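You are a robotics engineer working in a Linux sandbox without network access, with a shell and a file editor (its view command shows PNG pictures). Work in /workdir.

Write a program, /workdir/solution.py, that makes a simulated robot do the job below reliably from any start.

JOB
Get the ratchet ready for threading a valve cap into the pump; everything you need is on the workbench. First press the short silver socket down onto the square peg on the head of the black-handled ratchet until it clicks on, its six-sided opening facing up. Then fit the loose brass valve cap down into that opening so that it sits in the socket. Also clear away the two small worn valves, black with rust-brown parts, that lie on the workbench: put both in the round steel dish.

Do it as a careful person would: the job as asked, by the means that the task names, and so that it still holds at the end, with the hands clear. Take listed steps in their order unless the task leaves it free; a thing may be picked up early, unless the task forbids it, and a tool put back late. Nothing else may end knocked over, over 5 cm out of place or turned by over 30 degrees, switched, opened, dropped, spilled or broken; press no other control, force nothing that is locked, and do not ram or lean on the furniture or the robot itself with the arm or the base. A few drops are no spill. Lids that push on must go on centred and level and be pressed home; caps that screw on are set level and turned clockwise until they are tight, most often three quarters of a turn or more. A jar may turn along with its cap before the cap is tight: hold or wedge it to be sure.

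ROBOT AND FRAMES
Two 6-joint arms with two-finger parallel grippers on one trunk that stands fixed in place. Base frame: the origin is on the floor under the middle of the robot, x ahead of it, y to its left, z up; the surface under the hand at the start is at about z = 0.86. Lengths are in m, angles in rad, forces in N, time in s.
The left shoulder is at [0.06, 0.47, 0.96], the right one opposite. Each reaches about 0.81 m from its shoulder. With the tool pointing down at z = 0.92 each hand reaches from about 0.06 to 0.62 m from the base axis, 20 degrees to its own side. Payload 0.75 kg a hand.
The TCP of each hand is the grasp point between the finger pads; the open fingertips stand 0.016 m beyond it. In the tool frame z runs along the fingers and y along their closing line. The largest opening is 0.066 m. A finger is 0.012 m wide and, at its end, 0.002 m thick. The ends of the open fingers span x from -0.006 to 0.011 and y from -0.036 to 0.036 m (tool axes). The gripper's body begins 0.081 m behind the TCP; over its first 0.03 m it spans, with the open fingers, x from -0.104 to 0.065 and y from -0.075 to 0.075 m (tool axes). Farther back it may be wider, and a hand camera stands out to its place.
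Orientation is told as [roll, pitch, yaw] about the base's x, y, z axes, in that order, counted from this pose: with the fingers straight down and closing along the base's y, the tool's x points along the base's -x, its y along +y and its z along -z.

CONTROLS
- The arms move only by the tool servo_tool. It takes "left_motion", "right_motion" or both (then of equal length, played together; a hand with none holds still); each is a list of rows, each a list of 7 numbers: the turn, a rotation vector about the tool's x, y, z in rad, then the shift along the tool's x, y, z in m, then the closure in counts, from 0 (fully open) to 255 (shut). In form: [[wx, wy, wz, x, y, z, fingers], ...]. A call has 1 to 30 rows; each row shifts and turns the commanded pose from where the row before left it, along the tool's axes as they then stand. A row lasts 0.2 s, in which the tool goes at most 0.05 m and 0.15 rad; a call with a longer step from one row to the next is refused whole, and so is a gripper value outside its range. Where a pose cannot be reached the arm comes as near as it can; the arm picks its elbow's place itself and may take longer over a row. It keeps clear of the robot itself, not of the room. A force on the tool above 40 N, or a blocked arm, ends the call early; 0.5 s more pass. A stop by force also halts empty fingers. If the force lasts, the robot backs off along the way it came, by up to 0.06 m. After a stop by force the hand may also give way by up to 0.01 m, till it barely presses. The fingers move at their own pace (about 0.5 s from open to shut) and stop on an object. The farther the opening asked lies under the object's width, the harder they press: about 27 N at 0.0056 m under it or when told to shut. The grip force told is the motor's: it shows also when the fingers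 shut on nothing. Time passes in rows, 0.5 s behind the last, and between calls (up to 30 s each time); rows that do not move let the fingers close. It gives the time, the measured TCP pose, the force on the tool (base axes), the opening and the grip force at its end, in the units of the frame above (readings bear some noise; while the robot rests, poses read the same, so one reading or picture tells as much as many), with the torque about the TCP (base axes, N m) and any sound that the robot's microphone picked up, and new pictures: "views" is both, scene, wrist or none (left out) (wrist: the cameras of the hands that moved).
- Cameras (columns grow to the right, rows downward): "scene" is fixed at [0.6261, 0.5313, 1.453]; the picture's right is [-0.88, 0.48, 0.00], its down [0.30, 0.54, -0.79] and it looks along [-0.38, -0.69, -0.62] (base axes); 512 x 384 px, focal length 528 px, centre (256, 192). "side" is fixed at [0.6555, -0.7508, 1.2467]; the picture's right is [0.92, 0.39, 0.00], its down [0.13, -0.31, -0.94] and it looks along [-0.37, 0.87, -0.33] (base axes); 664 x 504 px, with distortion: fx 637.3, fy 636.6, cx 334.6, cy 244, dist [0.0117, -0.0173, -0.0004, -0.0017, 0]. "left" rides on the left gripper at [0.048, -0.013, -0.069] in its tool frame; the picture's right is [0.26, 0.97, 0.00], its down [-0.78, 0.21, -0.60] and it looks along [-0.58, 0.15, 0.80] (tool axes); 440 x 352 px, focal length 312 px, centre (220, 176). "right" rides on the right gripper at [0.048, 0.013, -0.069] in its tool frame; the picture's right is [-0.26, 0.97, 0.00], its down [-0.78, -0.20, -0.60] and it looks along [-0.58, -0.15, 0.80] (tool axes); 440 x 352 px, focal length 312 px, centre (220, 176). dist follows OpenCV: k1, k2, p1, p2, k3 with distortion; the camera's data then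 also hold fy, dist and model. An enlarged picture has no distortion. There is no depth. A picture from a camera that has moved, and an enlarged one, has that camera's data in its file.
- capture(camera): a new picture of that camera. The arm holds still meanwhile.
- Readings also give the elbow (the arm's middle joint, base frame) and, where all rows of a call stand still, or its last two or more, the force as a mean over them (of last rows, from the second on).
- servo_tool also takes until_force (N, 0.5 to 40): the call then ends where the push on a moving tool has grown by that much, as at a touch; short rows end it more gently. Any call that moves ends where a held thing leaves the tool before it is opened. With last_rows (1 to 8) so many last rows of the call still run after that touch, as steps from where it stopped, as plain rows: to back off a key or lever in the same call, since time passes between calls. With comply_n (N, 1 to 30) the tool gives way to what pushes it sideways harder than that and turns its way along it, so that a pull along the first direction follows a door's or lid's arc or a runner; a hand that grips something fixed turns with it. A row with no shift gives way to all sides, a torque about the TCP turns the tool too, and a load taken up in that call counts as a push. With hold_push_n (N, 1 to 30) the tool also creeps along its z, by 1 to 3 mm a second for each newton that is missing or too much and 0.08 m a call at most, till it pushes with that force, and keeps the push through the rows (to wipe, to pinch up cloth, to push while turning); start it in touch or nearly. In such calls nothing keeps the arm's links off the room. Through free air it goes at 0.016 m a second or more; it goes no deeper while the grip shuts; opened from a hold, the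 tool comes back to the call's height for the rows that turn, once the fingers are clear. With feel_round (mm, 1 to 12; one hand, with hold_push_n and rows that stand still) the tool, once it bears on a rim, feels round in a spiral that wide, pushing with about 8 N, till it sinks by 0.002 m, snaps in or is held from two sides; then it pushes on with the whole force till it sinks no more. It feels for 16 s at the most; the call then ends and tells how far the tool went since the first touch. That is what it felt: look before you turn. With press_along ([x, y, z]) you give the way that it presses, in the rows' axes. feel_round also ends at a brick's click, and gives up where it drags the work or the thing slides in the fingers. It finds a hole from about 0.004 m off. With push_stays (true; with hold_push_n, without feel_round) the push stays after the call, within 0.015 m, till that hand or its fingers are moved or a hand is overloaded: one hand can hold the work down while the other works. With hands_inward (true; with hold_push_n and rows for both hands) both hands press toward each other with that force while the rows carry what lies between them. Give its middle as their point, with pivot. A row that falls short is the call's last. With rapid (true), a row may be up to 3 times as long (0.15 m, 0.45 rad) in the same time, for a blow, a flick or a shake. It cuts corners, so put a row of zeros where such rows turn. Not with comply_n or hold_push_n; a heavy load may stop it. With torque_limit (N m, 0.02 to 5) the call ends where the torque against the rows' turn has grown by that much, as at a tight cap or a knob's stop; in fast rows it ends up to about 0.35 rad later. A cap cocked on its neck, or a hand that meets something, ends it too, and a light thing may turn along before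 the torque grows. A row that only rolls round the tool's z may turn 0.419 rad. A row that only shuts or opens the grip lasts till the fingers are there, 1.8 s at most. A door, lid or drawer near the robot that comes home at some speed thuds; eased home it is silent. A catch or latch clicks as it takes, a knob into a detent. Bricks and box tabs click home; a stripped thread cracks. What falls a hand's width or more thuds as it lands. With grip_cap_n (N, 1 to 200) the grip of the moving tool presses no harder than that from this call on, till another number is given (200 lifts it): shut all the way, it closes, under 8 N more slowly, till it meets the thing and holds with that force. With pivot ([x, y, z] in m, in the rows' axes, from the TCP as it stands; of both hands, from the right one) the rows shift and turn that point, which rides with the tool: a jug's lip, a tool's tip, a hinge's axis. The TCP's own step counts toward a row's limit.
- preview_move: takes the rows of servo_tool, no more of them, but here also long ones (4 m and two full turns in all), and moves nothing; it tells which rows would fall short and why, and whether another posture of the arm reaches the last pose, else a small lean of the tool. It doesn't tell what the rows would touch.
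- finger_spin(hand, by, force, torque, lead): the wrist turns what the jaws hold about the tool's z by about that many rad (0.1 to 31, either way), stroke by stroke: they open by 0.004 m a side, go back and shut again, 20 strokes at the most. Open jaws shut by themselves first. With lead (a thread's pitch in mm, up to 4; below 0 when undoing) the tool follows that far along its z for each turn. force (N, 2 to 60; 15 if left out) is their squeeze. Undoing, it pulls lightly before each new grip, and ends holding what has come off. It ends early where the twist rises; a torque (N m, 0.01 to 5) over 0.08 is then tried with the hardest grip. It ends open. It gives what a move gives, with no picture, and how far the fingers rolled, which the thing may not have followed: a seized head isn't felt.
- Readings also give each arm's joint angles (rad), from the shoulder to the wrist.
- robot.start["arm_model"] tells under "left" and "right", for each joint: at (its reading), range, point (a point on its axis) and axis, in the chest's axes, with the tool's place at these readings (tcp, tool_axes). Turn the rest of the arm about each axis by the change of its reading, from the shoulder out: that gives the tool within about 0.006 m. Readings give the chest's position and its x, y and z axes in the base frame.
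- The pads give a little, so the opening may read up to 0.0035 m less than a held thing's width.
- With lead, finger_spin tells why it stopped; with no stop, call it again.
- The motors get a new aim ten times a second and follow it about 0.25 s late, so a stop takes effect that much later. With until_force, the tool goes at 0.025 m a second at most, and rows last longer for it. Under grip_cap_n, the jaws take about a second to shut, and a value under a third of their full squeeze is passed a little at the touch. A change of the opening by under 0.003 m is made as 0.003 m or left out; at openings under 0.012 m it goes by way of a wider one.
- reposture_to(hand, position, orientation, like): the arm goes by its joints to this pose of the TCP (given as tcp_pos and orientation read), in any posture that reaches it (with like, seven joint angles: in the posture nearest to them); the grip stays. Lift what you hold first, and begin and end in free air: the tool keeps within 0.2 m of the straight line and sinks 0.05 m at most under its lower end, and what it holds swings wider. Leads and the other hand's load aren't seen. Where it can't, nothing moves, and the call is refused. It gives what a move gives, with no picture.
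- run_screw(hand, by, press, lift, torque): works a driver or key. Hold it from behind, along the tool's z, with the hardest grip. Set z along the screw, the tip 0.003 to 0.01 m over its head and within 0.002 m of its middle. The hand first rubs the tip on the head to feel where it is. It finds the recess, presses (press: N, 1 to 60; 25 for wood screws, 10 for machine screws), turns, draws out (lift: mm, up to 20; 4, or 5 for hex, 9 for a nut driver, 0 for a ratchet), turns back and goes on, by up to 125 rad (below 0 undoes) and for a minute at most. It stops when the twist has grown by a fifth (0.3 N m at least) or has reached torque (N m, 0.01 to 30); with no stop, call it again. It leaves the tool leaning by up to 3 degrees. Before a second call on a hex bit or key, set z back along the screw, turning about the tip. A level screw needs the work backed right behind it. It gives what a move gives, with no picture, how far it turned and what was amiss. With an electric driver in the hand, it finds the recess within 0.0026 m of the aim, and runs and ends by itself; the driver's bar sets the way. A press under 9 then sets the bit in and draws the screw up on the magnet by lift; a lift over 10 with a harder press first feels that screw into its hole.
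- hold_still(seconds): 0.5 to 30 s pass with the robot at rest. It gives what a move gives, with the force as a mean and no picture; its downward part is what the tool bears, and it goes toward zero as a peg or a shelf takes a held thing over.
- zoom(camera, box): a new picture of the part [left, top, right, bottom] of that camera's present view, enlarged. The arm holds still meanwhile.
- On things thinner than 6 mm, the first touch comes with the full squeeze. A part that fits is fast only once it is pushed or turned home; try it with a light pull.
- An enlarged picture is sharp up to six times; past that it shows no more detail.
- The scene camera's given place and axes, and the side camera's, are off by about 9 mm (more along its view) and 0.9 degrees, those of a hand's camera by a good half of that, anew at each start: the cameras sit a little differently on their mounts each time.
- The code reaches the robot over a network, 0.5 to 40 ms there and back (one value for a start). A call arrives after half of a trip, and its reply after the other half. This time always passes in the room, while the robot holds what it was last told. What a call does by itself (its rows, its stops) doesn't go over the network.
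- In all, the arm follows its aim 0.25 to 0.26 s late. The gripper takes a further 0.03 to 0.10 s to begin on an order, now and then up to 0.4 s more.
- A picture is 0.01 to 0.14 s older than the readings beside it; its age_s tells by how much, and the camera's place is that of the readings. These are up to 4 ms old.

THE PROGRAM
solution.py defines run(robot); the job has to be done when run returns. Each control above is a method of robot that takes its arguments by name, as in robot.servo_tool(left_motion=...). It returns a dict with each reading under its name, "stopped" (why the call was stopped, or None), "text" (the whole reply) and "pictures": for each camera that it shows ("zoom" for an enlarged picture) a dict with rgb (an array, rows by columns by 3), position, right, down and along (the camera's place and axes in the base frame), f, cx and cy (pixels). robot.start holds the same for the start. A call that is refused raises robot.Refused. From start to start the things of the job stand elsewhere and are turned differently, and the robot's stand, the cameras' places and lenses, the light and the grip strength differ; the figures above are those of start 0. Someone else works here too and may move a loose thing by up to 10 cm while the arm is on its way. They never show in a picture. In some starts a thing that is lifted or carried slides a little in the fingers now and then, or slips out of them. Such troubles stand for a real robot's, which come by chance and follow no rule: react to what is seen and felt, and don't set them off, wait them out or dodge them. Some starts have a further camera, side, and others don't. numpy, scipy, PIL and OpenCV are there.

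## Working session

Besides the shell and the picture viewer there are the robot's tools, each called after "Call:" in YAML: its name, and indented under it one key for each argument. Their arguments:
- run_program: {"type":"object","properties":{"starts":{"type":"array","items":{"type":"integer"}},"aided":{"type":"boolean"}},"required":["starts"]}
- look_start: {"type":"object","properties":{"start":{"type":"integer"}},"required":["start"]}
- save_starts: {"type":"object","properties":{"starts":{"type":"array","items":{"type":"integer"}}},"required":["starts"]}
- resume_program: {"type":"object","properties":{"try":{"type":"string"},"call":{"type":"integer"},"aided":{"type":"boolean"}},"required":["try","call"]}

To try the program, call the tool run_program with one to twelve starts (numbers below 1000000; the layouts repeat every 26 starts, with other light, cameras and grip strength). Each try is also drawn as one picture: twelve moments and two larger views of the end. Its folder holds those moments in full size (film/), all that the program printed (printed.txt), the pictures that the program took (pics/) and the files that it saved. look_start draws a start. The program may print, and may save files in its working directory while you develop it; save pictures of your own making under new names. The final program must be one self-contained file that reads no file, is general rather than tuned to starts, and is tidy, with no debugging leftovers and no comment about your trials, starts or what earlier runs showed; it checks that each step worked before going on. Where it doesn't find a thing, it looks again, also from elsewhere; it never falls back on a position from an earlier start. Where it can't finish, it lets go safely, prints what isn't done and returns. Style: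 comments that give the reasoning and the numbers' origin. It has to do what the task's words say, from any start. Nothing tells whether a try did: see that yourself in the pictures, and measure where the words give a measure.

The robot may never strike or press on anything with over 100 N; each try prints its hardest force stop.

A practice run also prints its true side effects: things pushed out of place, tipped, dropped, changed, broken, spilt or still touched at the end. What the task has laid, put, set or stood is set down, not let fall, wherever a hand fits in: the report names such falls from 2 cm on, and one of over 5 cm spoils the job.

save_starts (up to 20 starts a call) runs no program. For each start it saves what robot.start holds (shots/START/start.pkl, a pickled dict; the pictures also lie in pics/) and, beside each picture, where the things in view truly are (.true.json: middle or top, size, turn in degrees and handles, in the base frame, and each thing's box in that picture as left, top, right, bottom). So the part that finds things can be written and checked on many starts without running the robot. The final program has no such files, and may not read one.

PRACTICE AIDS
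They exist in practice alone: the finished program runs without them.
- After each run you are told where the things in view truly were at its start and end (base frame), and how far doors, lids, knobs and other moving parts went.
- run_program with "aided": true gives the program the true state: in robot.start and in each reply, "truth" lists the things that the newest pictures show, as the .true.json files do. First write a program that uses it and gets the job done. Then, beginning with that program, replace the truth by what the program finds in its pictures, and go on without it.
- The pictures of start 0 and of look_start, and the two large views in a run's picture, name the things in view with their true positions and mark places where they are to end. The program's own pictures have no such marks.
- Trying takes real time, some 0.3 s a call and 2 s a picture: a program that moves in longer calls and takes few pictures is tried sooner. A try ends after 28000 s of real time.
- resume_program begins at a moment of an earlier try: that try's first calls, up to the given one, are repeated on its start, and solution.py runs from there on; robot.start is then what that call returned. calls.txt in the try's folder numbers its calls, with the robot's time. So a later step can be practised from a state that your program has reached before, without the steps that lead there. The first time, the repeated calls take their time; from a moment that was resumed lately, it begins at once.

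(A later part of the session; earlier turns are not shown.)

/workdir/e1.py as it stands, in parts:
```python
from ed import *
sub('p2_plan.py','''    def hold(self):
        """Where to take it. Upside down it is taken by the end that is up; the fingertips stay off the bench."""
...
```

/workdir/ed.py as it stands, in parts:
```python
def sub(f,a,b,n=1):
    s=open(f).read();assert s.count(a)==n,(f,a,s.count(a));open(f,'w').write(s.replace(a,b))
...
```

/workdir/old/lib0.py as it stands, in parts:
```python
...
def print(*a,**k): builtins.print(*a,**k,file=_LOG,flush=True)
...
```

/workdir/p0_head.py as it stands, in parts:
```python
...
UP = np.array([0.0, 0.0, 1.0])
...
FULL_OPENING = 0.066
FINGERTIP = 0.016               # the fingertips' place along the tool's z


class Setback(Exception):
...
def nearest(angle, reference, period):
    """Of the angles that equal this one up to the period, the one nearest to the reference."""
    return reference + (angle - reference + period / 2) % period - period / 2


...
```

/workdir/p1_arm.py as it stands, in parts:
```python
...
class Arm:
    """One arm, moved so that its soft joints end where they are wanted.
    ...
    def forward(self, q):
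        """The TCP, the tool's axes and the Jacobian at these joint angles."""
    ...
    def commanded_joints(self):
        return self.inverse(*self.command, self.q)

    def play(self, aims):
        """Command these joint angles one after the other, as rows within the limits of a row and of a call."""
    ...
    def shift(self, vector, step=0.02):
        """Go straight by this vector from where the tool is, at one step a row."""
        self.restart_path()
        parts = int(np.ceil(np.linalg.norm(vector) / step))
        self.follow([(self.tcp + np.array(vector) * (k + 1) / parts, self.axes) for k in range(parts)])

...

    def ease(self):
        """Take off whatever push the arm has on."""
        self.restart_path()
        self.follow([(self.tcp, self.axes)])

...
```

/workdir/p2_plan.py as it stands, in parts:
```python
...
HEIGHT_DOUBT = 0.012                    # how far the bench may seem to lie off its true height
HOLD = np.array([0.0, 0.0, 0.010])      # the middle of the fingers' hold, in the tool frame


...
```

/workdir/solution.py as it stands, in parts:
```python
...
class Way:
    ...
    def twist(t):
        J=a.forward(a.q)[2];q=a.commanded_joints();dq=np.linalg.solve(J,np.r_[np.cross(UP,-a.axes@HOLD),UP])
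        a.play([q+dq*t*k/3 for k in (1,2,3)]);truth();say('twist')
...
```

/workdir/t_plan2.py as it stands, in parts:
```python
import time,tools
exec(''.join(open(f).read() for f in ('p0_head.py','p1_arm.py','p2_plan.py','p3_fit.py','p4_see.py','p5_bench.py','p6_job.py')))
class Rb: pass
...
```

```bash
cd /workdir && cat p4_see.py
```

```text
# ---------------------------------------------------------------- the shapes, as measured in the pictures

BRASS = (4, 0, -4)      # against the mat, brass has a log ratio of red to blue of 0.25 to 0.7
CHROME = (0, 0, 1.25)   # and the highlights of chrome are lighter by 0.4 to 0.9


def socket_shape(mounted=False, opening=True, in_view=0.8):
    """Mounted, it has the ratchet's head under it; without the opening it fits whether or not the cap is in."""
    shape = Shape(in_view)
    if mounted:
        shape.marking(0.0155, -0.002).body(0.0164, -0.0135, -0.004, rims=[0])
    else:
        shape.tone(0.0144, 0.032, CHROME, 85).tone(0.01, 0.018, CHROME, 85)
    shape.body(0.0122, 0, 0.007, rims=[0]).body(0.0122, 0.007, 0.012, flare=0.0028).body(0.015, 0.012, 0.027)
    shape.body(0.015, 0.030, 0.032, flare=-0.0006, rims=[1]).cores.pop()    # this core would hide the opening
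    if not opening:
        return shape
    shape.marking(0.0136, 0.032, 6, spacing=0.001)
    shape.marking(0.0122, 0, face=-UP, spacing=0.003).marking(0.0068, 0, 4, face=-UP)
    for corner in np.arange(6) * np.pi / 3:         # the walls of the opening, as far down as they are always seen
        top, beside = 0.0131 * heading(np.array([corner, corner + np.pi / 3])) + 0.031 * UP
        shape.line(top - 0.004 * UP, top, -heading(corner), UP, shape.BOTH, spacing=0.001)
        shape.line(top, beside, -heading(corner + np.pi / 6), UP, shape.BOTH)
    return shape


def cap_shape(head_only=False):
    shape = Shape().body(0.0127, 0.0171, 0.0241, 6).marking(0.0112, 0.025).marking(0.0051, 0.025)
    shape.body(0.0121, 0.0159, 0.0171, rims=[0]).tone(0.0105, 0.02, BRASS, 80)    # the top may glare white
    if not head_only:
        shape.body(0.0063, 0, 0.007, rims=[0]).body(0.0099, 0.007, 0.0143, rims=[0])
        shape.marking(0.0063, 0, face=-UP)
    for flat in (np.arange(6) + 0.5) * np.pi / 3:   # the chamfer draws an arch along the top of each flat
        for corner in (flat - np.pi / 6, flat + np.pi / 6):
            shape.line(0.0127 * heading(corner) + 0.0241 * UP, 0.011 * heading(flat) + 0.025 * UP,
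                       heading(flat), UP + 0.7 * heading(flat), spacing=0.001)
    return shape


def valve_shape():
    shape = Shape().body(0.0075, 0, 0.0032, rims=[0]).body(0.0081, 0.0032, 0.0075, rims=[0])
    shape.marking(0.0048, 0.018).marking(0.0017, 0.018).marking(0.0042, 0, face=-UP).tone(0.005, 0.004, BRASS, 75)
    for rib in np.arange(4) * np.pi / 2:
        out = heading(rib)
        for side in (heading(rib - np.pi / 2), heading(rib + np.pi / 2)):
            low, knee, top = (radius * out + 0.00135 * side + z * UP
                              for radius, z in ((0.0077, 0.0075), (0.0077, 0.0145), (0.0048, 0.0175)))
            shape.line(low, knee, out, out + side / 2, spacing=0.001)
            shape.line(knee, top, out + 0.6 * UP, out + 0.6 * UP, spacing=0.001)
    return shape


def peg_shape(in_view=0.8):
    """The square peg and the dark disc it stands on."""
    lower, upper = (Shape.corners(0.00627, z, 4) for z in (SEAT, PEG_TOP))
    shape = Shape(in_view).marking(0.01175, SEAT)
    # A valve has much the same outline, but no chrome round it: that is 0.7 or more lighter than the disc.
    shape.tone(0.0135, SEAT, (0, 0, 1.5)).tone(0.009, SEAT, (0, 0, -1.5))
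    for k in range(4):
        face, before = heading((k + 1) * np.pi / 2), heading(k * np.pi / 2)
        shape.line(lower[k], upper[k], face, before, spacing=0.001)
        shape.line(upper[k], upper[k + 1], face, UP, spacing=0.0007)
        shape.line(lower[k], lower[k + 1], face, face, spacing=0.002)
    return shape


def dish_shape(close=False):
    """The rim; from close above, where only a third of it shows past the fingers, the floor's edge as well."""
    shape = Shape(0.3 if close else 0.8).marking(DISH_RADIUS, DISH_HEIGHT, spacing=0.004)
    return shape.marking(0.063, DISH_FLOOR, spacing=0.004) if close else shape


def fingers_shape(opening):
    """The edges of both fingers that the hand's camera sees, those of the three-cornered hole in each among them."""
    shape = Shape()
    for side in (-1, 1):
        at = partial(finger_point, opening, side)
        edges = [(at(0, -0.8), at(0, 0.8), 0.0008), (at(0.001, -1), at(0.035, -1), 0.002),
                 (at(0.01, 1), at(0.028, 1), 0.002), (at(0.001, 1, True), at(0.018, 1, True), 0.0015)]
        for slope in (0.195, -0.351):
            start, end = (np.r_[slope * back - 0.0011, at(0.0178 + back, 0)[1:]] for back in (0.001, 0.016))
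            edges.append((start, end, 0.0012))
        for start, end, spacing in edges:
            shape.line(start, end, -UP, -UP, spacing=spacing)
    return shape


SHAPES = {"socket": socket_shape(), "cap": cap_shape(), "valve": valve_shape(), "peg": peg_shape(), "dish": dish_shape()}
MOUNTED, MOUNTED_OUTSIDE = socket_shape(mounted=True), socket_shape(mounted=True, opening=False)
CAP_HEAD, DISH_CLOSE = cap_shape(head_only=True), dish_shape(close=True)
HUB = Shape(0.6).marking(HUB_RADIUS, 0, spacing=0.004).tone(0.06, 0, (0, 0, 0.8)).tone(0.08, 0, (0, 0, -0.8))    # white in black
HALF_HIDDEN = {"peg": peg_shape(0.4), "socket": socket_shape(mounted=True, in_view=0.4)}
# The least score of a fit that is believed; true fits mostly reach 0.45 to 0.75.
SURE = {"socket": 0.38, "cap": 0.42, "valve": 0.5, "peg": 0.48, "dish": 0.34, "washer": 0.5}

# How far a fit may stray, along and about the base's axes. The hand's camera is up to 6 degrees off its reading.
STANDING = [0.02, 0.02, 0.005, 0.05, 0.05, 0.3]
TIPPED = [0.02, 0.02, 0.005, 0.2, 0.2, 0.3]
IN_HAND = [0.004, 0.004, 0.004, 0.15, 0.15, 0.15]
TRIM = [0.002, 0.002, 0.002, 0.01, 0.01, 0.01]
HEIGHTS = (-0.007, 0.0, 0.007)      # guesses that, with the slack of a fit, cover HEIGHT_DOUBT


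def locate(view, near, radius, any_yaw=False, shape=None):
    """Measure a thing anew whose place is known to within the radius."""
    period = KINDS[near.kind].period if near.kind in KINDS else np.pi / 2
    plane, shifts = UP, np.outer(HEIGHTS, UP)
    if near.kind == "valve" and radius < 0.01:      # its fine edges also fit at 5 % off its distance, if less well
        plane, shifts = view.axes[2], np.outer(np.arange(-3, 4) * 0.04, near.middle - view.eye)
    guesses = [replace(near, foot=near.foot + shift, axes=near.axes @ turn(part * period * UP))
               for part in ((0, 0.25, -0.25, 0.5) if any_yaw else (0,)) for shift in shifts]
    fit = search(view, shape or SHAPES[near.kind], guesses, radius, STANDING if near.tilt < 0.15 else TIPPED, plane)
    show('locate', view, fit, near, shape)  #D
    return fit


def confirmed(fit):
    """The fit of a thing that has to be there for the work to go on."""
    if fit.score < SURE[fit.kind]:
        raise Setback(f"the {fit.kind} is not where it was")
    return fit


def identify(view, kind, place):
    """Measure a loose part near the place, which may be standing, lying on its side or upside down."""
    spins = [turn(part * KINDS[kind].period * UP) for part in (0, 0.25, 0.5, 0.75)]
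    rests = [(spins, HEIGHTS, STANDING, 0.04),      # standing is by far the likeliest, so it gets a head start
             ([turn([np.pi, 0, 0]) @ spin for spin in spins], HEIGHTS, STANDING, 0.0)]
    rests += [([turn(yaw * UP) @ turn([0, tilt, 0]) @ spin for yaw in YAWS for spin in spins[::2]], (0.0,), TIPPED, 0.0)
              for tilt in KINDS[kind].lying]
    fits = []
    for poses, lifts, slack, head_start in rests:
        guesses = [Thing(kind, place, axes).resting(place + lift * UP) for axes in poses for lift in lifts]
        fit = search(view, SHAPES[kind], guesses, 0.018, slack)
        detail = len(SHAPES[kind].outline(view, fit.axes, fit.foot)[0])     # a sparse outline fits by chance more easily
        fits.append(((fit.score + head_start) * detail ** 0.25, fit))
    return max(fits, key=lambda entry: entry[0])[1]


def locate_washer(view):
    """The pressure washer at the back of the bench, by the hub of the wheel that it turns toward the robot."""
    facing, level = turn([0, -np.pi / 2, 0]), BENCH + WHEEL_RADIUS
    guesses = [Thing("washer", np.array([0.56, y, level + lift]), facing)
               for y in np.arange(-0.3, 0.31, 0.15) for lift in (-0.02, 0, 0.02)]
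    hub = search(view, HUB, guesses, 0.08, [0.03, 0.03, 0.03, 0.1, 0.1, 0.1])
    # The hub's size gives its distance well; its known height and facing take the camera's error out of the direction.
    ray, drop = turn(np.cross(hub.axis, facing[:, 2])) @ (hub.foot - view.eye), view.eye[2] - level
    return replace(hub, foot=view.eye + np.sqrt(max(0.0, ray @ ray - drop ** 2)) * heading(bearing(ray)) - drop * UP)


def read_head(hand, foot):
    """What is on the ratchet's head: the bare peg, the socket and the cap in that, each None where it is not seen."""
    peg = hand.sight(Thing("peg", foot), 0.04, any_yaw=True)
    if peg.score > SURE["peg"]:
        return peg, None, None
    socket = hand.sight(Thing("socket", foot + SEAT * UP), 0.04, shape=MOUNTED_OUTSIDE)
    if socket.score < SURE["socket"]:
        return None, None, None
    rim = socket.at(KINDS["socket"].height)
    if not CAP_HEAD.likeness(hand.view, socket.axes, rim - SOCKET_DEPTH * socket.axis)[0]:
        return None, locate(hand.view, socket, 0.004, any_yaw=True, shape=MOUNTED), None
    view = hand.close_up(replace(socket, foot=socket.at(0.015)), 0.008)

    def cap_at(depth, tilt):
        guesses = [Thing("cap", rim - depth * socket.axis, turn(tilt * heading(way)) @ socket.axes @ turn(yaw * UP))
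                   for way in YAWS[::4] for yaw in YAWS[:4]]
        return search(view, CAP_HEAD, guesses, 0.004 + 0.01 * tilt, [0.002, 0.002, 0.002, 0.07, 0.07, 0.3])

    cap = cap_at(SOCKET_DEPTH - 0.001, 0.05)
    show('cap_on', view, cap, socket, CAP_HEAD)  #D
    if cap.score < SURE["cap"]:     # it may be cocked, caught on the rim or lying across it
        cap = likeliest([cap, cap_at(0.012, 0.3), cap_at(0.007, 0.15), cap_at(0.007, 0.5), identify(view, "cap", rim)])
        show('cap_on', view, cap, socket, CAP_HEAD)  #D
    return None, socket, cap


def stage_of(socket, cap):
    """How far the work on the ratchet is. A cap caught on the socket's rim by its shoulder is only 7 mm deep."""
    if not (socket and cap):
        return "socket on" if socket else "bare"
    depth = (socket.at(KINDS["socket"].height) - cap.foot) @ socket.axis
    log('  cap depth', mm(depth), 'tilt', round(np.degrees(angle_between(cap.axis, socket.axis))))  #D
    return "cap in" if depth > 0.012 and angle_between(cap.axis, socket.axis) < 0.25 else "cap caught"


def engraving_votes(view, socket):
    """For each of the socket's six flats, how much this view speaks for the size being engraved over it.

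    The engraving is 78 degrees wide and 19 to 23 mm up, and is centred over a side of the square hole. It may be
    lighter or darker than the chrome, so it is told by its fine strokes, which the chrome above and below it lacks.
    """
    around, heights = np.radians(np.arange(0, 360, 1.5)), np.arange(0.014, 0.0271, 0.0005)
    outward = heading(around) @ socket.axes.T
    points = socket.foot + heights[:, None, None] * socket.axis + 0.015 * outward
    sight = view.eye - points[-1]
    seen = ((sight * outward).sum(1) > 0.25 * np.linalg.norm(sight, axis=1)) & view.shows(view.pixels(points)).all(0)
    level = np.log(sample(view.rgb, view.pixels(points)).mean(2) + 10)
    fine, coarse = (cv2.GaussianBlur(level, (0, 0), width, sigmaY=1) for width in (0.8, 2.5))
    strokes = cv2.blur(np.abs(fine - coarse), (9, 1))
    below, band, above = (strokes[(heights > low) & (heights < high)].mean(0)
                          for low, high in ((0, 0.0172), (0.0192, 0.0233), (0.0252, 1)))
    votes = (band / (np.maximum(below, above) + 0.002) - 1).clip(0, 1) - 0.15
    return np.array([votes[seen & (np.abs(nearest(around - flat, 0, 2 * np.pi)) < 0.65)].sum()
                     for flat in (np.arange(6) + 0.5) * np.pi / 3])


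def valves_in(view, dish):
    """The valves in the dish: dark spots on its shiny floor, with a hint of brass that the glare has left them."""
    floor = np.mgrid[-70:71, -70:71, 0:1].reshape(3, 141, 141).T / 1000 + dish.at(DISH_FLOOR)   # a point to the millimetre
    pixels = view.pixels(floor + KINDS["valve"].glint * UP)
    red, _, blue = cv2.split(sample(view.tone_map, pixels))
    darkness = cv2.morphologyEx(blue, cv2.MORPH_BLACKHAT, cv2.getStructuringElement(cv2.MORPH_ELLIPSE, (29, 29)))
    inside = view.shows(pixels) & (np.linalg.norm(floor - dish.at(DISH_FLOOR), axis=2) < 0.058)
    dark = cv2.morphologyEx(((darkness > 0.4) & inside).astype(np.uint8), cv2.MORPH_CLOSE, np.ones((7, 7), np.uint8))
    count, labels = cv2.connectedComponents(cv2.morphologyEx(dark, cv2.MORPH_OPEN, np.ones((5, 5), np.uint8)))
    spots = [labels == label for label in range(1, count)]
    yellow = red - blue - np.median((red - blue)[inside])
    # A valve covers 200 square millimetres or more, and its brass is 0.3 or more redder than the floor.
    return [Thing("valve", floor[spot].mean(0)) for spot in spots if spot.sum() > 100 and np.percentile(yellow[spot], 90) > 0.15]


# ---------------------------------------------------------------- spotting things by colour

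class Chart:
    """A view redrawn as seen from straight above, sorted into brass, bright steel and black against the grey mat."""

    CELL = 0.002
    AREA = np.array([[0.24, -0.42], [0.585, 0.42]])     # from the bench's front edge to the washer, as far as both arms reach
    MARGIN = 0.03
    LEVEL = BENCH + 0.018

    def __init__(self, view):
        self.view = view
        xs, ys = (np.arange(low - self.MARGIN, high + self.MARGIN, self.CELL) for low, high in self.AREA.T)
        self.places = np.dstack([*np.meshgrid(xs, ys, indexing="ij"), np.full((len(xs), len(ys)), self.LEVEL)])
        pixels, rays = view.pixels(self.places), self.places - view.eye
        steep = -rays[..., 2] > 0.4 * np.linalg.norm(rays, axis=-1)     # a flatter view smears things too much
        self.known = view.shows(pixels) & steep & (view.depth(self.places) > 0.02)
        self.inside = self.known & np.all(np.abs(self.places[..., :2] - self.AREA.mean(0)) < np.ptp(self.AREA, axis=0) / 2, -1)
        level = sample(view.tone_map, pixels)       # taken once more relative to the mat, now without the surroundings
        mat = np.median(level[self.inside], axis=0) if self.inside.any() else 0
        red, green, blue = np.moveaxis(level - mat, -1, 0)
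        yellow = ((red - blue - 0.15) / 0.25).clip(0, 1) * ((green - blue - 0.8 * (red - green)) / 0.05).clip(0, 1)
        self.brass = yellow * self.known
        self.warmth = self.brass * (red - green)    # brass is about 0.12 redder than it is green, yellow plastic 0.02
        self.bright = ((blue - 0.35) / 0.35).clip(0, 1) * (1 - yellow) * self.known
        self.black = ((-0.2 - blue) / 0.3).clip(0, 1) * (1 - yellow) * self.known

    def mean(self, feature, outer, inner=0.0):
        """The mean of a feature over a disc or ring round each cell."""
        cells = np.arange(-int(outer / self.CELL), int(outer / self.CELL) + 1) * self.CELL
        radius = np.hypot(*np.meshgrid(cells, cells))
        ring = ((radius <= outer) & (radius >= inner)).astype(np.float32)
        return cv2.filter2D(feature.astype(np.float32), -1, ring / ring.sum(), borderType=cv2.BORDER_CONSTANT)

    def peaks(self, score, apart, least):
        """The cells where a score is highest within the given distance."""
        score = cv2.GaussianBlur(score.astype(np.float32), (0, 0), 1.5)
        size = 2 * int(apart / self.CELL) + 1
        highest = cv2.dilate(score, cv2.getStructuringElement(cv2.MORPH_ELLIPSE, (size, size)))
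        return [tuple(cell) for cell in np.argwhere((score >= highest) & (score > least) & self.inside)]

    def lead(self, kind, cell, height, score, yaw=0.0):
        """A thing standing on the bench, such that its part at this height shows at the cell."""
        ray = self.places[cell] - self.view.eye
        place = self.view.eye + ray * (BENCH + height - self.view.eye[2]) / ray[2]
        return Thing(kind, np.r_[place[:2], BENCH], turn(yaw * UP), float(score))

    def ratchets(self):
        """The likeliest place for a bright head and shank with a black handle behind and bare mat on both sides."""
        shank, handle = np.arange(0.04, 0.125, 0.02), np.arange(0.145, 0.22, 0.018)
        pad = int(RATCHET_LENGTH / self.CELL) + 2
        # Half of the handle is gloss, so half black counts in full.
        bright, black, bare = (np.pad(cv2.GaussianBlur(feature.astype(np.float32), (0, 0), 1), pad)
                               for feature in (self.bright, 0.4 + 1.2 * self.black, self.known - self.bright))
        parts = [(bright, 1, [(-0.011, 0), (0, -0.01), (0, 0.01), (0.02, -0.007), (0.02, 0.007)]),
                 (bare, 1, 0.028 * heading(np.radians(np.arange(90, 271, 30)))[:, :2]),
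                 (bright, 3, [(along, 0) for along in shank]),
                 (bare, 3, [(along, across) for along in shank[1:] for across in (-0.016, 0.016)]),
                 (black, 1, [(along, across) for along in handle for across in (-0.005, 0.005)])]
        cells = np.argwhere(self.inside & (self.mean(self.bright, 0.014) > 0.4))
        leads = []
        for yaw in np.radians(np.arange(0, 360, 3)) if len(cells) else ():
            score = 1.0
            for feature, power, probes in parts:
                steps = np.round(np.array(probes) @ turn(yaw * UP)[:2, :2].T / self.CELL).astype(int) + pad
                score *= np.mean([feature[tuple((cells + step).T)] for step in steps], axis=0).clip(0, 1) ** power
            leads.append(self.lead("ratchet", tuple(cells[score.argmax()]), 0.02, score.max(), yaw))
        return [likeliest(leads)] if leads else []

    def dishes(self):
        """Wide bright patches, scored by how well the dish's rim fits them."""
        score = self.mean(self.bright, 0.07) - self.mean(self.bright, 0.1, 0.088)
        return [locate(self.view, self.lead("dish", cell, 0.028, 0), 0.03) for cell in self.peaks(score, 0.05, 0.3)]

    def parts(self, fixtures):
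        """Likely sockets, caps and valves, apart from the glare of the ratchet and the dish."""
        clear = np.ones(self.known.shape, bool)
        for thing in fixtures:
            clear &= self.outside(thing)
        bright = self.bright * clear
        brass, lit = self.mean(self.brass, 0.012), self.mean(np.maximum(self.brass, bright), 0.012)
        whole, black, warmth = self.mean(self.known, 0.018), self.mean(self.black, 0.012), self.mean(self.warmth, 0.012)
        leads = []
        for cell in self.peaks(self.mean(self.brass, 0.008) * (0.5 + lit), 0.016, 0.03):
            hue = np.clip((warmth[cell] / brass[cell] - 0.03) / 0.04, 0, 1)
            if lit[cell] > 0.5:
                leads.append(self.lead("cap", cell, KINDS["cap"].glint, hue * lit[cell] * min(1, 3 * brass[cell])))
            elif whole[cell] > 0.9:     # a sliver of the cap at the edge of the view would pass for a valve
                leads.append(self.lead("valve", cell, KINDS["valve"].glint, hue * min(1, 4 * brass[cell] + black[cell])))
        patches = cv2.morphologyEx((bright > 0.4).astype(np.uint8), cv2.MORPH_CLOSE, np.ones((3, 3), np.uint8))
        for patch in cv2.findContours(patches, cv2.RETR_EXTERNAL, cv2.CHAIN_APPROX_SIMPLE)[0]:
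            (column, row), sides, _ = cv2.minAreaRect(patch)
            cell = round(row), round(column)
            if 0.014 < min(sides) * self.CELL and max(sides) * self.CELL < 0.052 and self.inside[cell]:
                fill = min(1, cv2.contourArea(patch) * self.CELL ** 2 / (np.pi * 0.013 ** 2))
                leads.append(self.lead("socket", cell, KINDS["socket"].glint, fill * whole[cell] ** 4 - 3 * brass[cell]))
        return [lead for lead in leads if lead.score > 0.1]

    def outside(self, thing):
        """The cells that do not show the ratchet or the dish."""
        shown = np.zeros(self.known.shape, bool)
        for height in (0.005, 0.02, 0.032) if thing.kind == "ratchet" else (0.0, 0.02, DISH_HEIGHT):
            rays = self.places - self.view.eye
            points = (self.view.eye + rays * (BENCH + height - self.view.eye[2]) / rays[..., 2:]).reshape(-1, 3)
            gap = thing.extent(points)[0] if thing.kind == "ratchet" else np.hypot(*(points - thing.foot)[:, :2].T) - DISH_RADIUS
            shown |= gap.reshape(shown.shape) < 0.002
        return ~shown


# ---------------------------------------------------------------- hands

class Hand(Arm):
    """An arm with its camera and what it holds."""

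    DETAIL = 3000       # pixels to the metre at which outlines are fitted

    def __init__(self, robot, name):
        super().__init__(robot, name)
        self.camera = None          # a picture with its camera's place in the tool frame
        self.fingers_seen = None    # the fingers' pose in the tool frame, going by that place
        self.view = None            # the last close-up
        self.held = None            # in the tool frame

    def picture(self, box=None):
        """A picture is older than the pose that comes with it, so the soft arm is first left to come to rest."""
        if not self.at_rest:
            self.read(self.robot.hold_still(seconds=0.5))
            self.at_rest = True
        reply = self.listen(self.robot.zoom(camera=self.name, box=box) if box else self.robot.capture(camera=self.name))
        keep(self, reply)  #D
        return reply["pictures"]["zoom" if box else self.name]

    def calibrate(self, pictures):
        """Find how the camera sits on its mount, from where it sees the open fingers.

        The pictures, the last of them from the present pose, are averaged: the fingers stay and the rest fades.
        """
        last = pictures[-1]
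        self.camera = {**last, **{name: last[name] @ self.axes for name in ("right", "down", "along")},
                       "position": (last["position"] - self.tcp) @ self.axes,
                       "rgb": np.exp(np.mean([np.log(picture["rgb"] + 10.0) for picture in pictures], axis=0)) - 10}
        view = View(self.camera)
        guesses = [Thing("fingers", view.axes[2] * depth) for depth in np.arange(-0.018, 0.02, 0.003)]
        fit = search(view, fingers_shape(self.opening), guesses, 0.016, [0.02] * 3 + [0.008] * 3, view.axes[2])
        log('calib', self.name, mm(fit.foot), round(fit.score, 2))  #D
        if self.fingers_seen is None or fit.score > self.fingers_seen.score:
            self.fingers_seen = fit

    def view_of(self, picture, tcp, axes, focal=np.inf, masks_load=True):
        """The view of a picture taken at this pose, with the camera placed so that it sees the fingers where they are."""
        rotation = axes @ self.fingers_seen.axes.T @ axes.T
        view = View(picture, rotation, tcp - rotation @ (tcp + axes @ self.fingers_seen.foot), focal)
        for side in (-1, 1):
            view.block(finger_points(self.opening, side, 0.052) @ axes.T + tcp)
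        if self.held and masks_load:
            view.block(self.held.moved(axes, tcp).hull())
        return view

    def outlook(self):
        """What a picture would take in, in the tool frame."""
        return self.view_of(self.camera, np.zeros(3), np.eye(3))

    def look(self):
        return self.view_of(self.picture(), self.tcp, self.axes)

    def close_up(self, thing, doubt, masks_load=True):
        """An enlarged view of a thing whose place is in so much doubt: that is sharper, and glares less."""
        outlook, middle = self.outlook(), (thing.middle - self.tcp) @ self.axes
        size, depth = np.array(outlook.blocked.shape[::-1]), max(outlook.depth(middle), 0.05)
        half = size / 2 * min(1, 2 * (0.024 + doubt) * outlook.focal / depth / size[1])    # no part is over 48 mm across
        centre = np.clip(outlook.pixels(middle), half, size - half)
        picture = self.picture(np.r_[centre - half, centre + half].round(2).clip(0, [*size, *size]).tolist())
        DATA[-1]['depth'] = depth  #D
        self.view = self.view_of(picture, self.tcp, self.axes, self.DETAIL * depth, masks_load)
        return self.view

    def sight(self, near, doubt, any_yaw=False, shape=None):
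        """Measure a thing: first find it, then have it fill the picture, so that the exposure suits its glare."""
        if doubt > 0.006:
            near = locate(self.close_up(near, doubt), near, doubt, any_yaw, shape)
            if near.score < 0.15:
                return near
        return locate(self.close_up(near, 0.003), near, 0.006, any_yaw, shape)

    def measure_load(self):
        """Fit the load near its last pose; unless that is plainly right, wherever it may have slid, and then close in."""
        if self.held.kind == "valve":       # too little of a valve shows between the fingers
            return
        # Degrees about the tool's x, about the fingers' closing line and about the load's own axis; mm along the view.
        narrow = [-6, 0, 6], [-10, 0, 10], [0], [-4, 0, 4]
        wide = [-12, 0, 12], range(-90, 91, 15), [-20, 0, 20], [-4, 4]
        hold, fit = self.tcp + self.axes @ HOLD, replace(self.load, score=0.0)
        for spread, doubt in (narrow, 0.003), (wide, 0.018), (narrow, 0.003), (narrow, 0.003):
            view, guesses = self.close_up(fit, doubt, masks_load=False), []
            for roll, pitch, spin, depth in product(*spread):
                rotation = turn(self.axes @ np.radians([roll, pitch, 0])) @ turn(np.radians(spin) * fit.axis)
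                guesses.append(fit.moved(rotation, hold - rotation @ hold + depth / 1000 * view.axes[2]))
            stay = refine(view, SHAPES[fit.kind], fit, fit, TRIM)
            other = search(view, SHAPES[fit.kind], guesses, max(doubt, 0.008), IN_HAND, view.axes[2])
            fit = other if other.score > stay.score + 0.03 else stay
            if fit.score > 0.5 and spread is narrow:
                break
            show('load?', view, fit, self.load)  #D
        show('load', view, fit, self.load)  #D
        self.load = fit if fit.score > SURE[fit.kind] else replace(self.load, score=0.0)

    @property
    def load(self):
        """What the hand holds, in the base frame."""
        return self.held.moved(self.axes, self.tcp)

    @load.setter
    def load(self, thing):
        self.held = thing.seen_from(self.tcp, self.axes)

    def release(self):
        self.ease()
        opening, self.held = self.held.breadth() + RELEASE, None
        self.fingers(opening)
```

```bash
cd /workdir && cat p3_fit.py; cat ed.py; cat rs.py; cat lg.sh
```

```text
# ---------------------------------------------------------------- fitting outlines to pictures

class View:
    """A picture with its camera's place; blocked marks the pixels that show something in the way."""

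    def __init__(self, picture, rotation=np.eye(3), shift=0.0, focal=np.inf):
        """The rotation and shift correct the camera's given place; the picture is shrunk to the focal length."""
        rows, columns, _ = picture["rgb"].shape
        steps = int(np.clip(np.round(focal / picture["f"] * 88), 22, 88))     # 88 steps keep both sides whole numbers
        scale = steps / 88
        rgb = cv2.resize(picture["rgb"].astype(np.float32), (round(columns * scale), round(rows * scale)), interpolation=cv2.INTER_AREA)
        self.eye = rotation @ picture["position"] + shift
        self.axes = np.array([picture["right"], picture["down"], picture["along"]]) @ rotation.T
        self.focal = scale * picture["f"]
        self.centre = scale * np.array([picture["cx"], picture["cy"]]) - 0.5    # as an index into the array
        self.rgb = cv2.GaussianBlur(rgb, (0, 0), 0.8)
        self.blocked = np.zeros(self.rgb.shape[:2], np.uint8)

    def depth(self, points):
        return (points - self.eye) @ self.axes[2]

    def pixels(self, points):
        seen = (points - self.eye) @ self.axes.T
        return self.centre + self.focal * seen[..., :2] / np.maximum(seen[..., 2:], 1e-3)

    def sweep(self, image, points, moves, interpolation=cv2.INTER_LINEAR):
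        """What an image of this view has at each of the points (rows) after each of the moves (columns)."""
        seen, moves = (np.float32(vectors @ self.axes.T) for vectors in (points - self.eye, moves))
        scale = float(self.focal) / np.maximum(seen[:, 2:] + moves[:, 2], 1e-3)
        columns, rows = (float(self.centre[k]) + scale * (seen[:, k, None] + moves[:, k]) for k in (0, 1))
        return cv2.remap(image, columns, rows, interpolation)

    def shows(self, pixels, margin=2):
        height, width = self.blocked.shape
        column, row = np.moveaxis(np.round(pixels).astype(int), -1, 0)
        inside = (column >= margin) & (column < width - margin) & (row >= margin) & (row < height - margin)
        return inside & (self.blocked[row.clip(0, height - 1), column.clip(0, width - 1)] == 0)

    def block(self, points):
        """Mark what lies behind the convex body with these corners."""
        hull = cv2.convexHull(np.round(self.pixels(points)).clip(-9999, 9999).astype(np.int32))
        cv2.fillConvexPoly(self.blocked, hull, 1)

    @cached_property
    def tone_map(self):
        """Log colours relative to the mat, which fills most of any view: that cancels exposure and colour cast."""
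        level = np.log(self.rgb + 10)
        return level - np.median(level[::4, ::4], axis=(0, 1))

    @cached_property
    def edge_map(self):
        """For each pixel cos and sin of twice its edge's direction, fading out where the edge is faint.

        Contrast is taken as a ratio, so that exposure does not matter, and its sign is dropped, since shiny metal
        may be lighter or darker than what is behind it.
        """
        across, down = (cv2.Sobel(self.rgb, -1, *order, scale=1 / 8) / yardstick(self.rgb) for order in ((1, 0), (0, 1)))
        xx, yy, xy = (across ** 2).mean(2), (down ** 2).mean(2), (across * down).mean(2)
        doubled = np.dstack([xx - yy, 2 * xy]) / (xx + yy + FAINT_EDGE ** 2)[..., None]
        return cv2.GaussianBlur(doubled * (self.blocked == 0)[..., None], (0, 0), 1.5)

    def edges_near(self, pixels, normals, reach):
        """For each pixel the offset along its normal to the likeliest edge, and that edge's strength from 0 to 1."""
        steps = np.arange(-reach - 1.5, reach + 1.6, 0.5)
        line = pixels[:, None] + steps[:, None] * normals[:, None]
        along = (normals[:, ::-1] * [1, -1])[:, None]
        profile = sum(sample(self.rgb, line + side * along) for side in (-1, 0, 1)) / 3
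        slope = np.sqrt(((profile[:, 2:] - profile[:, :-2]) ** 2).mean(2))
        before, here, after = slope[:, :-2], slope[:, 1:-1], slope[:, 2:]
        contrast = here / yardstick(profile[:, 2:-2].mean(2))
        strength = contrast / (contrast + FAINT_EDGE) * ((here >= before) & (here > after))
        offset = steps[2:-2] + 0.25 * (after - before) / np.maximum(2 * here - before - after, 1e-6)
        best = np.arange(len(pixels)), np.argmax(strength * np.exp(-(steps[2:-2] / reach) ** 2), axis=1)
        return offset[best].clip(-reach - 1, reach + 1), strength[best]


FAINT_EDGE = 0.04       # relative change in brightness per pixel; the mat's stripes and the grain stay under it


def yardstick(level):
    """What a step in brightness is measured against: the level itself, but less near white, which the camera squeezes."""
    return np.minimum(np.minimum(level + 10, 140), 320 - level)


def sample(image, pixels):
    pixels = pixels.astype(np.float32)
    return cv2.remap(image, pixels[..., 0], pixels[..., 1], cv2.INTER_LINEAR, borderMode=cv2.BORDER_REPLICATE)


class Shape:
    """The edges of a thing in its own frame: z along its axis, x toward a corner, the origin at its foot."""

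    SPACING = 0.0015
    EITHER, ONE, BOTH = range(3)    # which of an edge's two faces have to face the camera for it to show

    def __init__(self, in_view=0.8):
        self.in_view = in_view      # the part of its outline that has to be in view for a full score
        self.rows = []      # point, tangent, outward directions of two faces, and which of them it takes
        self.cores = []     # radius, lower and upper z of the cylinders that hide edges behind them
        self.tones = []     # points, and the mix of red, green and blue and its percentile that is read there

    def line(self, start, end, face, other_face, takes=EITHER, spacing=SPACING):
        start, end = np.asarray(start, float), np.asarray(end, float)
        length = np.linalg.norm(end - start)
        count = max(1, round(length / spacing))
        for part in (np.arange(count) + 0.5) / count:
            self.rows.append(np.r_[start + part * (end - start), (end - start) / length, face, other_face, takes])
        return self

    @staticmethod
    def corners(radius, z, sides):
        """The corners of a polygon, or of a circle if sides is 0; a square has its faces toward x and y."""
        count = sides or 40
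        angles = (np.arange(count + 1) + (0.5 if sides == 4 else 0)) * 2 * np.pi / count
        return np.c_[radius * np.cos(angles), radius * np.sin(angles), np.full(count + 1, z)]

    def marking(self, radius, z, sides=0, face=UP, spacing=SPACING):
        """A rim or opening in an end face, seen whenever that face is."""
        ring = self.corners(radius, z, sides)
        for start, end in zip(ring, ring[1:]):
            self.line(start, end, face, face, spacing=spacing)
        return self

    def body(self, radius, low, high, sides=0, flare=0.0, rims=()):
        """A prism, or a round body that widens by the flare; rims names the ends that have a sharp edge, 0 or 1."""
        ends = lower, upper = self.corners(radius, low, sides), self.corners(radius + flare, high, sides)
        faces = np.cross(lower[1:] - lower[:-1], upper[:-1] - lower[:-1])
        faces /= np.linalg.norm(faces[0])
        for k, face in enumerate(faces):
            self.line(lower[k], upper[k], face, faces[k - 1], self.EITHER if sides else self.ONE)
            for end in rims:
                self.line(ends[end][k], ends[end][k + 1], face, UP if end else -UP)
        self.cores.append((0.96 * radius * np.cos(np.pi / len(faces)), low + 0.0002, high - 0.0002))
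        return self

    def tone(self, radius, z, mix, percentile=50):
        """Have the colour read on a ring; on the real thing the readings of all its rings add up to 1 or more."""
        self.tones.append((self.corners(radius, z, 24)[1:], np.array(mix, np.float32), percentile))
        return self

    def likeness(self, view, axes, foot, moves=np.zeros((1, 3))):
        """For each move from this pose, how well the colours are the thing's own, from 0 to 1."""
        readings = [np.percentile(view.sweep(view.tone_map, ring @ axes.T + foot, moves) @ mix, percentile, axis=0)
                    for ring, mix, percentile in self.tones]
        return (2 * sum(readings) - 1).clip(0, 1) if readings else np.ones(len(moves))

    @cached_property
    def table(self):
        return np.array(self.rows)

    def outline(self, view, axes, foot):
        """The edge points that face the camera at this pose, their pixels and their normals in the picture."""
        eye = axes.T @ (view.eye - foot)
        sight = eye - self.table[:, :3]
        first, second = (sight * self.table[:, 6:9]).sum(1), (sight * self.table[:, 9:12]).sum(1)
        # A face seen edge on is left out: all of its points would agree with any one strong line.
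        least = 0.12 * np.linalg.norm(eye)
        rows = self.table[np.choose(self.table[:, 12].astype(int), [np.maximum(first, second) > least, first * second < 0,
                                                                     np.minimum(first, second) > least])]
        sight = eye - rows[:, :3]
        clear = np.ones(len(rows), bool)
        for radius, low, high in self.cores:
            # The stretch of the line of sight between the core's two heights, and its nearest point to the axis.
            ends = np.sort((np.array([low, high]) - rows[:, 2:3]) / (sight[:, 2:] + 1e-12), axis=1).clip(0, 1)
            nearest_part = -(rows[:, :2] * sight[:, :2]).sum(1) / ((sight[:, :2] ** 2).sum(1) + 1e-12)
            passing = rows[:, :2] + nearest_part.clip(*ends.T)[:, None] * sight[:, :2]
            clear &= (ends[:, 0] == ends[:, 1]) | (np.hypot(*passing.T) > radius)
        points = rows[clear, :3] @ axes.T + foot
        pixels = view.pixels(points)
        along = view.pixels(points + 1e-4 * rows[clear, 3:6] @ axes.T) - pixels
        return points, pixels, along[:, ::-1] * [1, -1] / (np.linalg.norm(along, axis=1)[:, None] + 1e-12)


def refine(view, shape, fit, expected, slack, reaches=(5, 4, 3, 2, 2, 1.5)):
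    """Draw a pose onto the nearest edges, by reweighted least squares.

    The pose is tied to the expected one: slack gives how far it may be off, along and then about the base's axes.
    """
    axes, foot = fit.axes, fit.foot
    for step, reach in enumerate((*reaches, 2)):
        points, pixels, normals = shape.outline(view, axes, foot)
        shown = view.shows(pixels)
        if shown.sum() <= 0.4 * shape.in_view * len(shown):
            return replace(fit, score=0.0)
        points, pixels, normals = points[shown], pixels[shown], normals[shown]
        offset, strength = view.edges_near(pixels, normals, reach)
        if step == len(reaches):
            # Some of the outline may be hidden at no cost; beyond that, what is not seen counts against it.
            score = (strength * np.exp(-offset ** 2 / 2)).sum() / max(len(offset), shape.in_view * len(shown))
            return Thing(fit.kind, foot, axes, float(score * shape.likeness(view, axes, foot)[0]))
        across = np.c_[normals, -((pixels - view.centre) * normals).sum(1) / view.focal] @ view.axes
        across *= (view.focal / view.depth(points))[:, None]
        jacobian = np.c_[across, np.cross(points - foot, across)]
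        # Neighbouring points err together, so all of them count as much as 40 points good to a pixel.
        weight = strength ** 2 / (1 + (2 * offset / reach) ** 2) ** 2 * 40 / len(offset)
        drift = np.r_[foot - expected.foot, turn_vector(axes @ expected.axes.T)]
        tie = 1 / np.square(slack)
        change = np.linalg.solve(jacobian.T @ (weight[:, None] * jacobian) + np.diag(tie),
                                 jacobian.T @ (weight * offset) - tie * drift)
        foot, axes = foot + change[:3], turn(change[3:]) @ axes


def search(view, shape, guesses, radius, slack, plane=UP):
    """The best fit of a shape within the radius of any of the guessed poses.

    Each guess is moved about in the plane with the given normal, in steps of two pixels; the best few places are
    then refined.
    """
    tops = []
    for guess in guesses:
        points, _, normals = shape.outline(view, guess.axes, guess.foot)
        middle = points.mean(0)
        if view.depth(middle) < 0.04:
            continue
        reach = min(80, int(radius * view.focal / view.depth(middle) / 2 + 1))
        pixels = view.pixels(middle) + 2 * np.mgrid[-reach:reach + 1, -reach:reach + 1].reshape(2, -1).T
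        rays = np.c_[(pixels - view.centre) / view.focal, np.ones(len(pixels))] @ view.axes
        moves = view.eye + rays * ((middle - view.eye) @ plane / (rays @ plane))[:, None] - middle
        moves = moves[np.linalg.norm(moves, axis=1) < 1.5 * radius]
        doubled = np.float32([normals[:, 0] ** 2 - normals[:, 1] ** 2, 2 * normals[:, 0] * normals[:, 1]])
        agreement = np.einsum("psk,kp->s", view.sweep(view.edge_map, points, moves, cv2.INTER_NEAREST), doubled)
        agreement *= shape.likeness(view, guess.axes, guess.foot, moves) / len(points)
        tops.append(replace(guess, foot=guess.foot + moves[agreement.argmax()], score=agreement.max()))
    tops.sort(key=lambda top: -top.score)
    fits = [refine(view, shape, top, top, slack) for top in tops[:6]]
    return likeliest(fits) or replace(guesses[0], score=0.0)


def sub(f,a,b,n=1):
    s=open(f).read();assert s.count(a)==n,(f,a,s.count(a));open(f,'w').write(s.replace(a,b))
def block(f,start,end,new):
    s=open(f).read();assert s.count(start)==1,(start,s.count(start));i=s.index(start);j=s.index(end,i+len(start)) if end else len(s);open(f,'w').write(s[:i]+new+s[j:])
import sys,glob,re
for r in sorted(glob.glob(f'runs/{sys.argv[1]}_*'),key=lambda s:int(s.split('start')[1])):
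    try: L=open(r+'/log.txt').read().split('\n')
    except FileNotFoundError: print(r,'no log');continue
    ev=[]
    for l in L:
        t=l[:5].strip()
        if 'SETBACK' in l: ev.append(t+':'+l.split('SETBACK')[1][:60].strip())
        elif ' thread ' in l: ev.append('T'+l.split()[2])
        elif ' seat ' in l: ev.append('S')
        elif ' store ' in l: ev.append('V')
        elif ' aside ' in l: ev.append('a')
        elif 'Error' in l or 'Traceback' in l: ev.append('CRASH '+l[:100])
        elif 'HEARD' in l and 'snap' not in l: ev.append('('+l.split('heard:')[1].strip()[:20]+')')
        elif ' END ' in l: ev.append(l.strip())
    print(r[5:],' '.join(ev))
#!/bin/bash
# run from to
awk -v a=$2 -v b=$3 '$1>=a && $1<=b' runs/${1/_/_start}/log.txt | grep -vE "locate dish|calib" | sed -E 's/ +/ /g; s/off true/off/; s/\. / /g; s/\.\]/]/g' | cut -c1-${4:-170}
```

```bash
cd /workdir && ./lg.sh 050_37 120 330 150 | grep -vE "#[0-9]+ (locate|load\?)" | head -90; ls runs | tail -8
```

```text
 124 press [312.3 -9.3 915.2] [ 0.3 -0.9 6.3] False
 125 press [312.4 -9.4 915.1] [ 5.6 -10 15.8] False
 125 press [312.4 -9.4 915 ] [ 0.4 -1.5 13.8] False
 126 press [312.5 -9.4 914.9] [ 2 -4.1 20 ] False
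 127 press [312.5 -9.3 914.8] [-4.7 6.5 18.7] False
 128 press [312.5 -9.4 914.7] [ 7.9 -14.8 29.8] False
 130 inspect [309.6 -7.3 875 ] [right yaw 60 lean 17 cost 0.0]
 140 inspect [317.1 -12 882.9] [right yaw 60 lean 17 cost 0.0]
 144 votes [ 0 0 -1 8.3 24.4 -1.4]
 144 fetch socket(319,-10,21 t1 y-7 s0.66) direct [left yaw -75 lean 15 cost 1.2] best [left yaw -75 lean 15 cost 1.2]
 163 opening 0.0299
 165 #40 load socket(307,-10,32 t3 y-5 s0.66) d [-1 -1.1 0.5] | off [ 0 -1 1] tilt 2
 165 thread 0 [left yaw -70 lean 12 cost 0.0]
 165 vantage [34.2 35.5 25 ] 0.67
 165 move [85.3, 91.3]
 169 #41 load socket(347,29,53 t18 y-4 s0.73) d [ 1.2 -0.2 -0.5] | off [ 1 -0 2] tilt 18
 169 vantage [-39.9 -20.8 25 ] 0.69
 169 move [85.4, 91.4]
 173 #43 load socket(273,-29,56 t20 y2 s0.67) d [-0.5 0.5 -0.2] | off [2 0 0] tilt 20
 173 SETBACK the peg is not where it was
 174 aside [left yaw -60 lean 15 cost 0.4] socket(390,100,0 t1 y3 s0.67)
 174 move [84.7, 90.6, 90.7]
 179 #46 load socket(390,99,23 t1 y1 s0.60) d [-0.5 -0.1 -1.9] | off [ 1 -2 1] tilt 2
 210 survey ratchet(365,10,0 t0 y84 s0.38) dish(362,-279,7 t2 y-0 s0.84) washer(533,-139,102 t91 y149 s0.91) valve(375,-66,0 t0 y0 s1.00) valve(437,48
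 210 inspect [365.4 9.6 875 ] [right yaw 60 lean 17 cost 0.0]
 217 inspect [365.4 9.6 875 ] [left yaw -60 lean 17 cost 0.0]
 225 inspect [365.4 9.6 875 ] [right yaw -240 lean 17 cost 1.7]
 234 inspect [365.4 9.6 875 ] [right yaw 30 lean 17 cost 0.3]
 241 SETBACK the head of the ratchet cannot be made out
 269 survey ratchet(369,16,0 t0 y84 s0.37) dish(370,-279,2 t3 y-0 s0.84) washer(531,-138,102 t90 y166 s0.90) valve(376,-66,0 t0 y0 s1.00) valve(438,47
 269 inspect [369.1 16.4 875 ] [right yaw 60 lean 17 cost 0.0]
 275 inspect [369.1 16.4 875 ] [left yaw -60 lean 17 cost 0.0]
 282 inspect [369.1 16.4 875 ] [left yaw -135 lean 17 cost 4.8]
 287 inspect [369.1 16.4 875 ] [right yaw 60 lean 17 cost 0.0]
 296 SETBACK the head of the ratchet cannot be made out
 324 survey ratchet(368,8,0 t0 y84 s0.41) dish(373,-278,-1 t2 y0 s0.84) washer(534,-140,102 t90 y35 s0.89) valve(378,-68,0 t0 y0 s1.00) valve(440,45,0
 324 inspect [367.7 7.6 875 ] [right yaw 60 lean 17 cost 0.0]
 330 inspect [367.7 7.6 875 ] [left yaw -60 lean 17 cost 0.0]
050_start34
050_start35
050_start37
050_start38
050_start55
051_start37
052_start37
053_start37
```

```bash
cd /workdir && awk '$0 ~ /1[56][0-9]\.[0-9]/' runs/050_start37/calls.txt | cut -c1-150 | tail -30
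```

```text
132 153.8 s servo_tool
133 154.7 s servo_tool
134 155.7 s hold_still
135 155.7 s zoom
136 155.9 s zoom
137 157.7 s servo_tool
138 159.0 s servo_tool
139 160.3 s servo_tool
140 161.3 s hold_still
141 161.3 s zoom
142 162.8 s servo_tool
143 164.2 s servo_tool
144 165.2 s hold_still
145 165.2 s zoom
146 166.7 s servo_tool
147 168.4 s servo_tool
148 169.4 s hold_still
149 169.4 s zoom
150 169.7 s zoom
```

```bash
cd /workdir && python3 - <<'E'
from ed import *
sub('p1_arm.py','''    def ease(self):''','''    def twist(self, angle):
        """Turn the tool about the vertical through the fingers' hold, keeping whatever push the arm has on."""
        step = np.linalg.solve(self.forward(self.q)[2], np.r_[np.cross(UP, -self.axes @ HOLD), UP])
        self.play([self.commanded_joints() + step * angle * part / 3 for part in (1, 2, 3)])
        log('    twist', mm(self.tcp), self.force, self.clicked)  #D

    def ease(self):''')
sub('p2_plan.py','''HOLD = np.array([0.0, 0.0, 0.010])      # the middle of the fingers' hold, in the tool frame
''','')
sub('p0_head.py','''FINGERTIP = 0.016               # the fingertips' place along the tool's z
''','''FINGERTIP = 0.016               # the fingertips' place along the tool's z
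HOLD = np.array([0.0, 0.0, 0.010])          # the middle of the fingers' hold, in the tool frame
''')
E
cat > x_lift.py <<'E'

def log(*a): pass
def mm(v): return (np.array(v)*1e3).round(1)
np.set_printoptions(legacy='1.25',suppress=True)
_read=Arm.read
def read(self,reply): self.reply=reply;_read(self,reply)
Arm.read=read
def run(robot):
    a=Arm(robot,'left');a.closure=255.0;z0=a.tcp.copy()
    def say(tag):
        T={t['name']:t for t in a.reply.get('truth') or []};s,p,w=T.get('wrench socket'),T.get('ratchet wrench drive'),T.get('ratchet wrench')
        x=(mm(np.array(s['centre'])-p['centre']-[0,0,0.011]),'pegz',mm(p['centre'][2]),'tilt',s.get('tilt'),'twist',round(nearest(s['yaw']-w['yaw']-5.5-p['now'],0,90),1),'drive',p['now']) if s and p and w else ''
        print(tag,mm(a.tcp-z0),a.force.round(),*x,a.clicked)
    def truth(): a.read(robot.hold_still(seconds=0.5));a.reply=robot.capture(camera='left')
    truth();say('start')
    a.twist(0.12);truth();say('twist')
    for k in range(3):
        a.shift(0.005*UP,0.004);truth();say('lift')
E
cat p0_head.py p1_arm.py x_lift.py > solution.py; python3 -m py_compile solution.py
```

```text
(no output)
```

Call:
resume_program:
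  try: "050_start37"
  call: 142
  aided: true

```text
start 37: the program ran to its end; ended at 172 s after 14 calls; force stops 0; side effects: socket is still touched; picture: runs/054_start37/film.png
truly, at the start (base frame, m): ratchet wrench drive middle [0.31, -0.008, 0.887], turned to -0.0 degrees (shut 0.0, open 360.0); brass valve cap middle [0.376, 0.002, 0.873], turned -141.0 degrees; wrench socket middle [0.36, 0.286, 0.876], turned 54.0 degrees; worn valve middle [0.385, -0.06, 0.869], turned -68.0 degrees; steel parts dish middle [0.363, -0.256, 0.881], turned 23.0 degrees; worn valve middle [0.448, 0.052, 0.869], turned 144.0 degrees; ratchet wrench middle [0.31, 0.103, 0.874], turned -90.0 degrees; coupler sleeve middle [0.568, 0.168, 1.209], slid to -0.0 (shut 0.0, open 0.005); wheel middle [0.543, -0.134, 0.962], turned to -0.0 degrees (shut 0.0, open 360.0); on button middle [0.566, -0.162, 1.214], slid to -0.0 (shut 0.0, open 0.004); relief valve middle [0.63, 0.011, 1.144], turned 0.0 degrees; flat screwdriver middle [0.502, 0.417, 0.87], turned 1.0 degrees; brass blanking plug middle [0.635, 0.033, 1.208], turned 0.0 degrees; pressure knob middle [0.639, 0.168, 1.279], turned to 0.0 degrees (shut 0.0, open 330.0)
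truly, at the end (base frame, m): ratchet wrench drive middle [0.305, -0.006, 0.887], turned to -0.1 degrees (shut 0.0, open 360.0); brass valve cap middle [0.376, 0.002, 0.873], turned -141.0 degrees; wrench socket middle [0.305, -0.006, 0.902], turned -5.0 degrees; worn valve middle [0.385, -0.06, 0.869], turned -68.0 degrees; steel parts dish middle [0.363, -0.256, 0.881], turned 23.0 degrees; worn valve middle [0.448, 0.052, 0.869], turned 144.0 degrees; ratchet wrench middle [0.318, 0.104, 0.874], turned -97.0 degrees; wheel middle [0.543, -0.134, 0.962], turned to -0.0 degrees (shut 0.0, open 360.0); on button middle [0.566, -0.162, 1.214], slid to -0.0 (shut 0.0, open 0.004); relief valve middle [0.63, 0.011, 1.144], turned 0.0 degrees; coupler sleeve middle [0.568, 0.168, 1.209], slid to -0.0 (shut 0.0, open 0.005); brass blanking plug middle [0.635, 0.033, 1.208], turned 0.0 degrees; flat screwdriver middle [0.502, 0.417, 0.87], turned 1.0 degrees
truly, parts that move: ratchet wrench drive turns from 0 (shut) to 360 (open) degrees: -0 at the start, -0.1 to -0 on the way, -0.1 at the end; coupler sleeve slides from 0 (shut) to 5 (open) mm: -0 at the start, -0 to -0 on the way, -0 at the end; wheel turns from 0 (shut) to 360 (open) degrees: -0 at the start, -0 to -0 on the way, -0 at the end; on button slides from 0 (shut) to 4 (open) mm: -0 at the start, -0 to -0 on the way, -0 at the end; pressure knob turns from 0 (shut) to 330 (open) degrees: 0 at the start, 0 to 0 on the way, 0 at the end
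start [0. 0. 0.] [-3.  4.  6.] [0. 0. 1.] pegz 887.0 tilt 1 twist -4.4 drive -0.1 False
twist [ 0.7 -0.5 -0.7] [  6. -10.  14.] [0. 0. 1.] pegz 887.0 tilt 0 twist -4.4 drive -0.1 False
lift [-2.  -0.2  0.8] [ 1.  0. -8.] [0. 0. 2.] pegz 888.0 tilt 0 twist -3.4 drive -0.1 False
lift [-3.4  0.6  1.4] [-1.  2. -9.] [0. 0. 3.] pegz 887.0 tilt 1 twist -4.4 drive -0.1 False
lift [-4.4  1.5  2.2] [-1. -1. -9.] [0. 0. 4.] pegz 887.0 tilt 1 twist -3.4 drive -0.1 False
```

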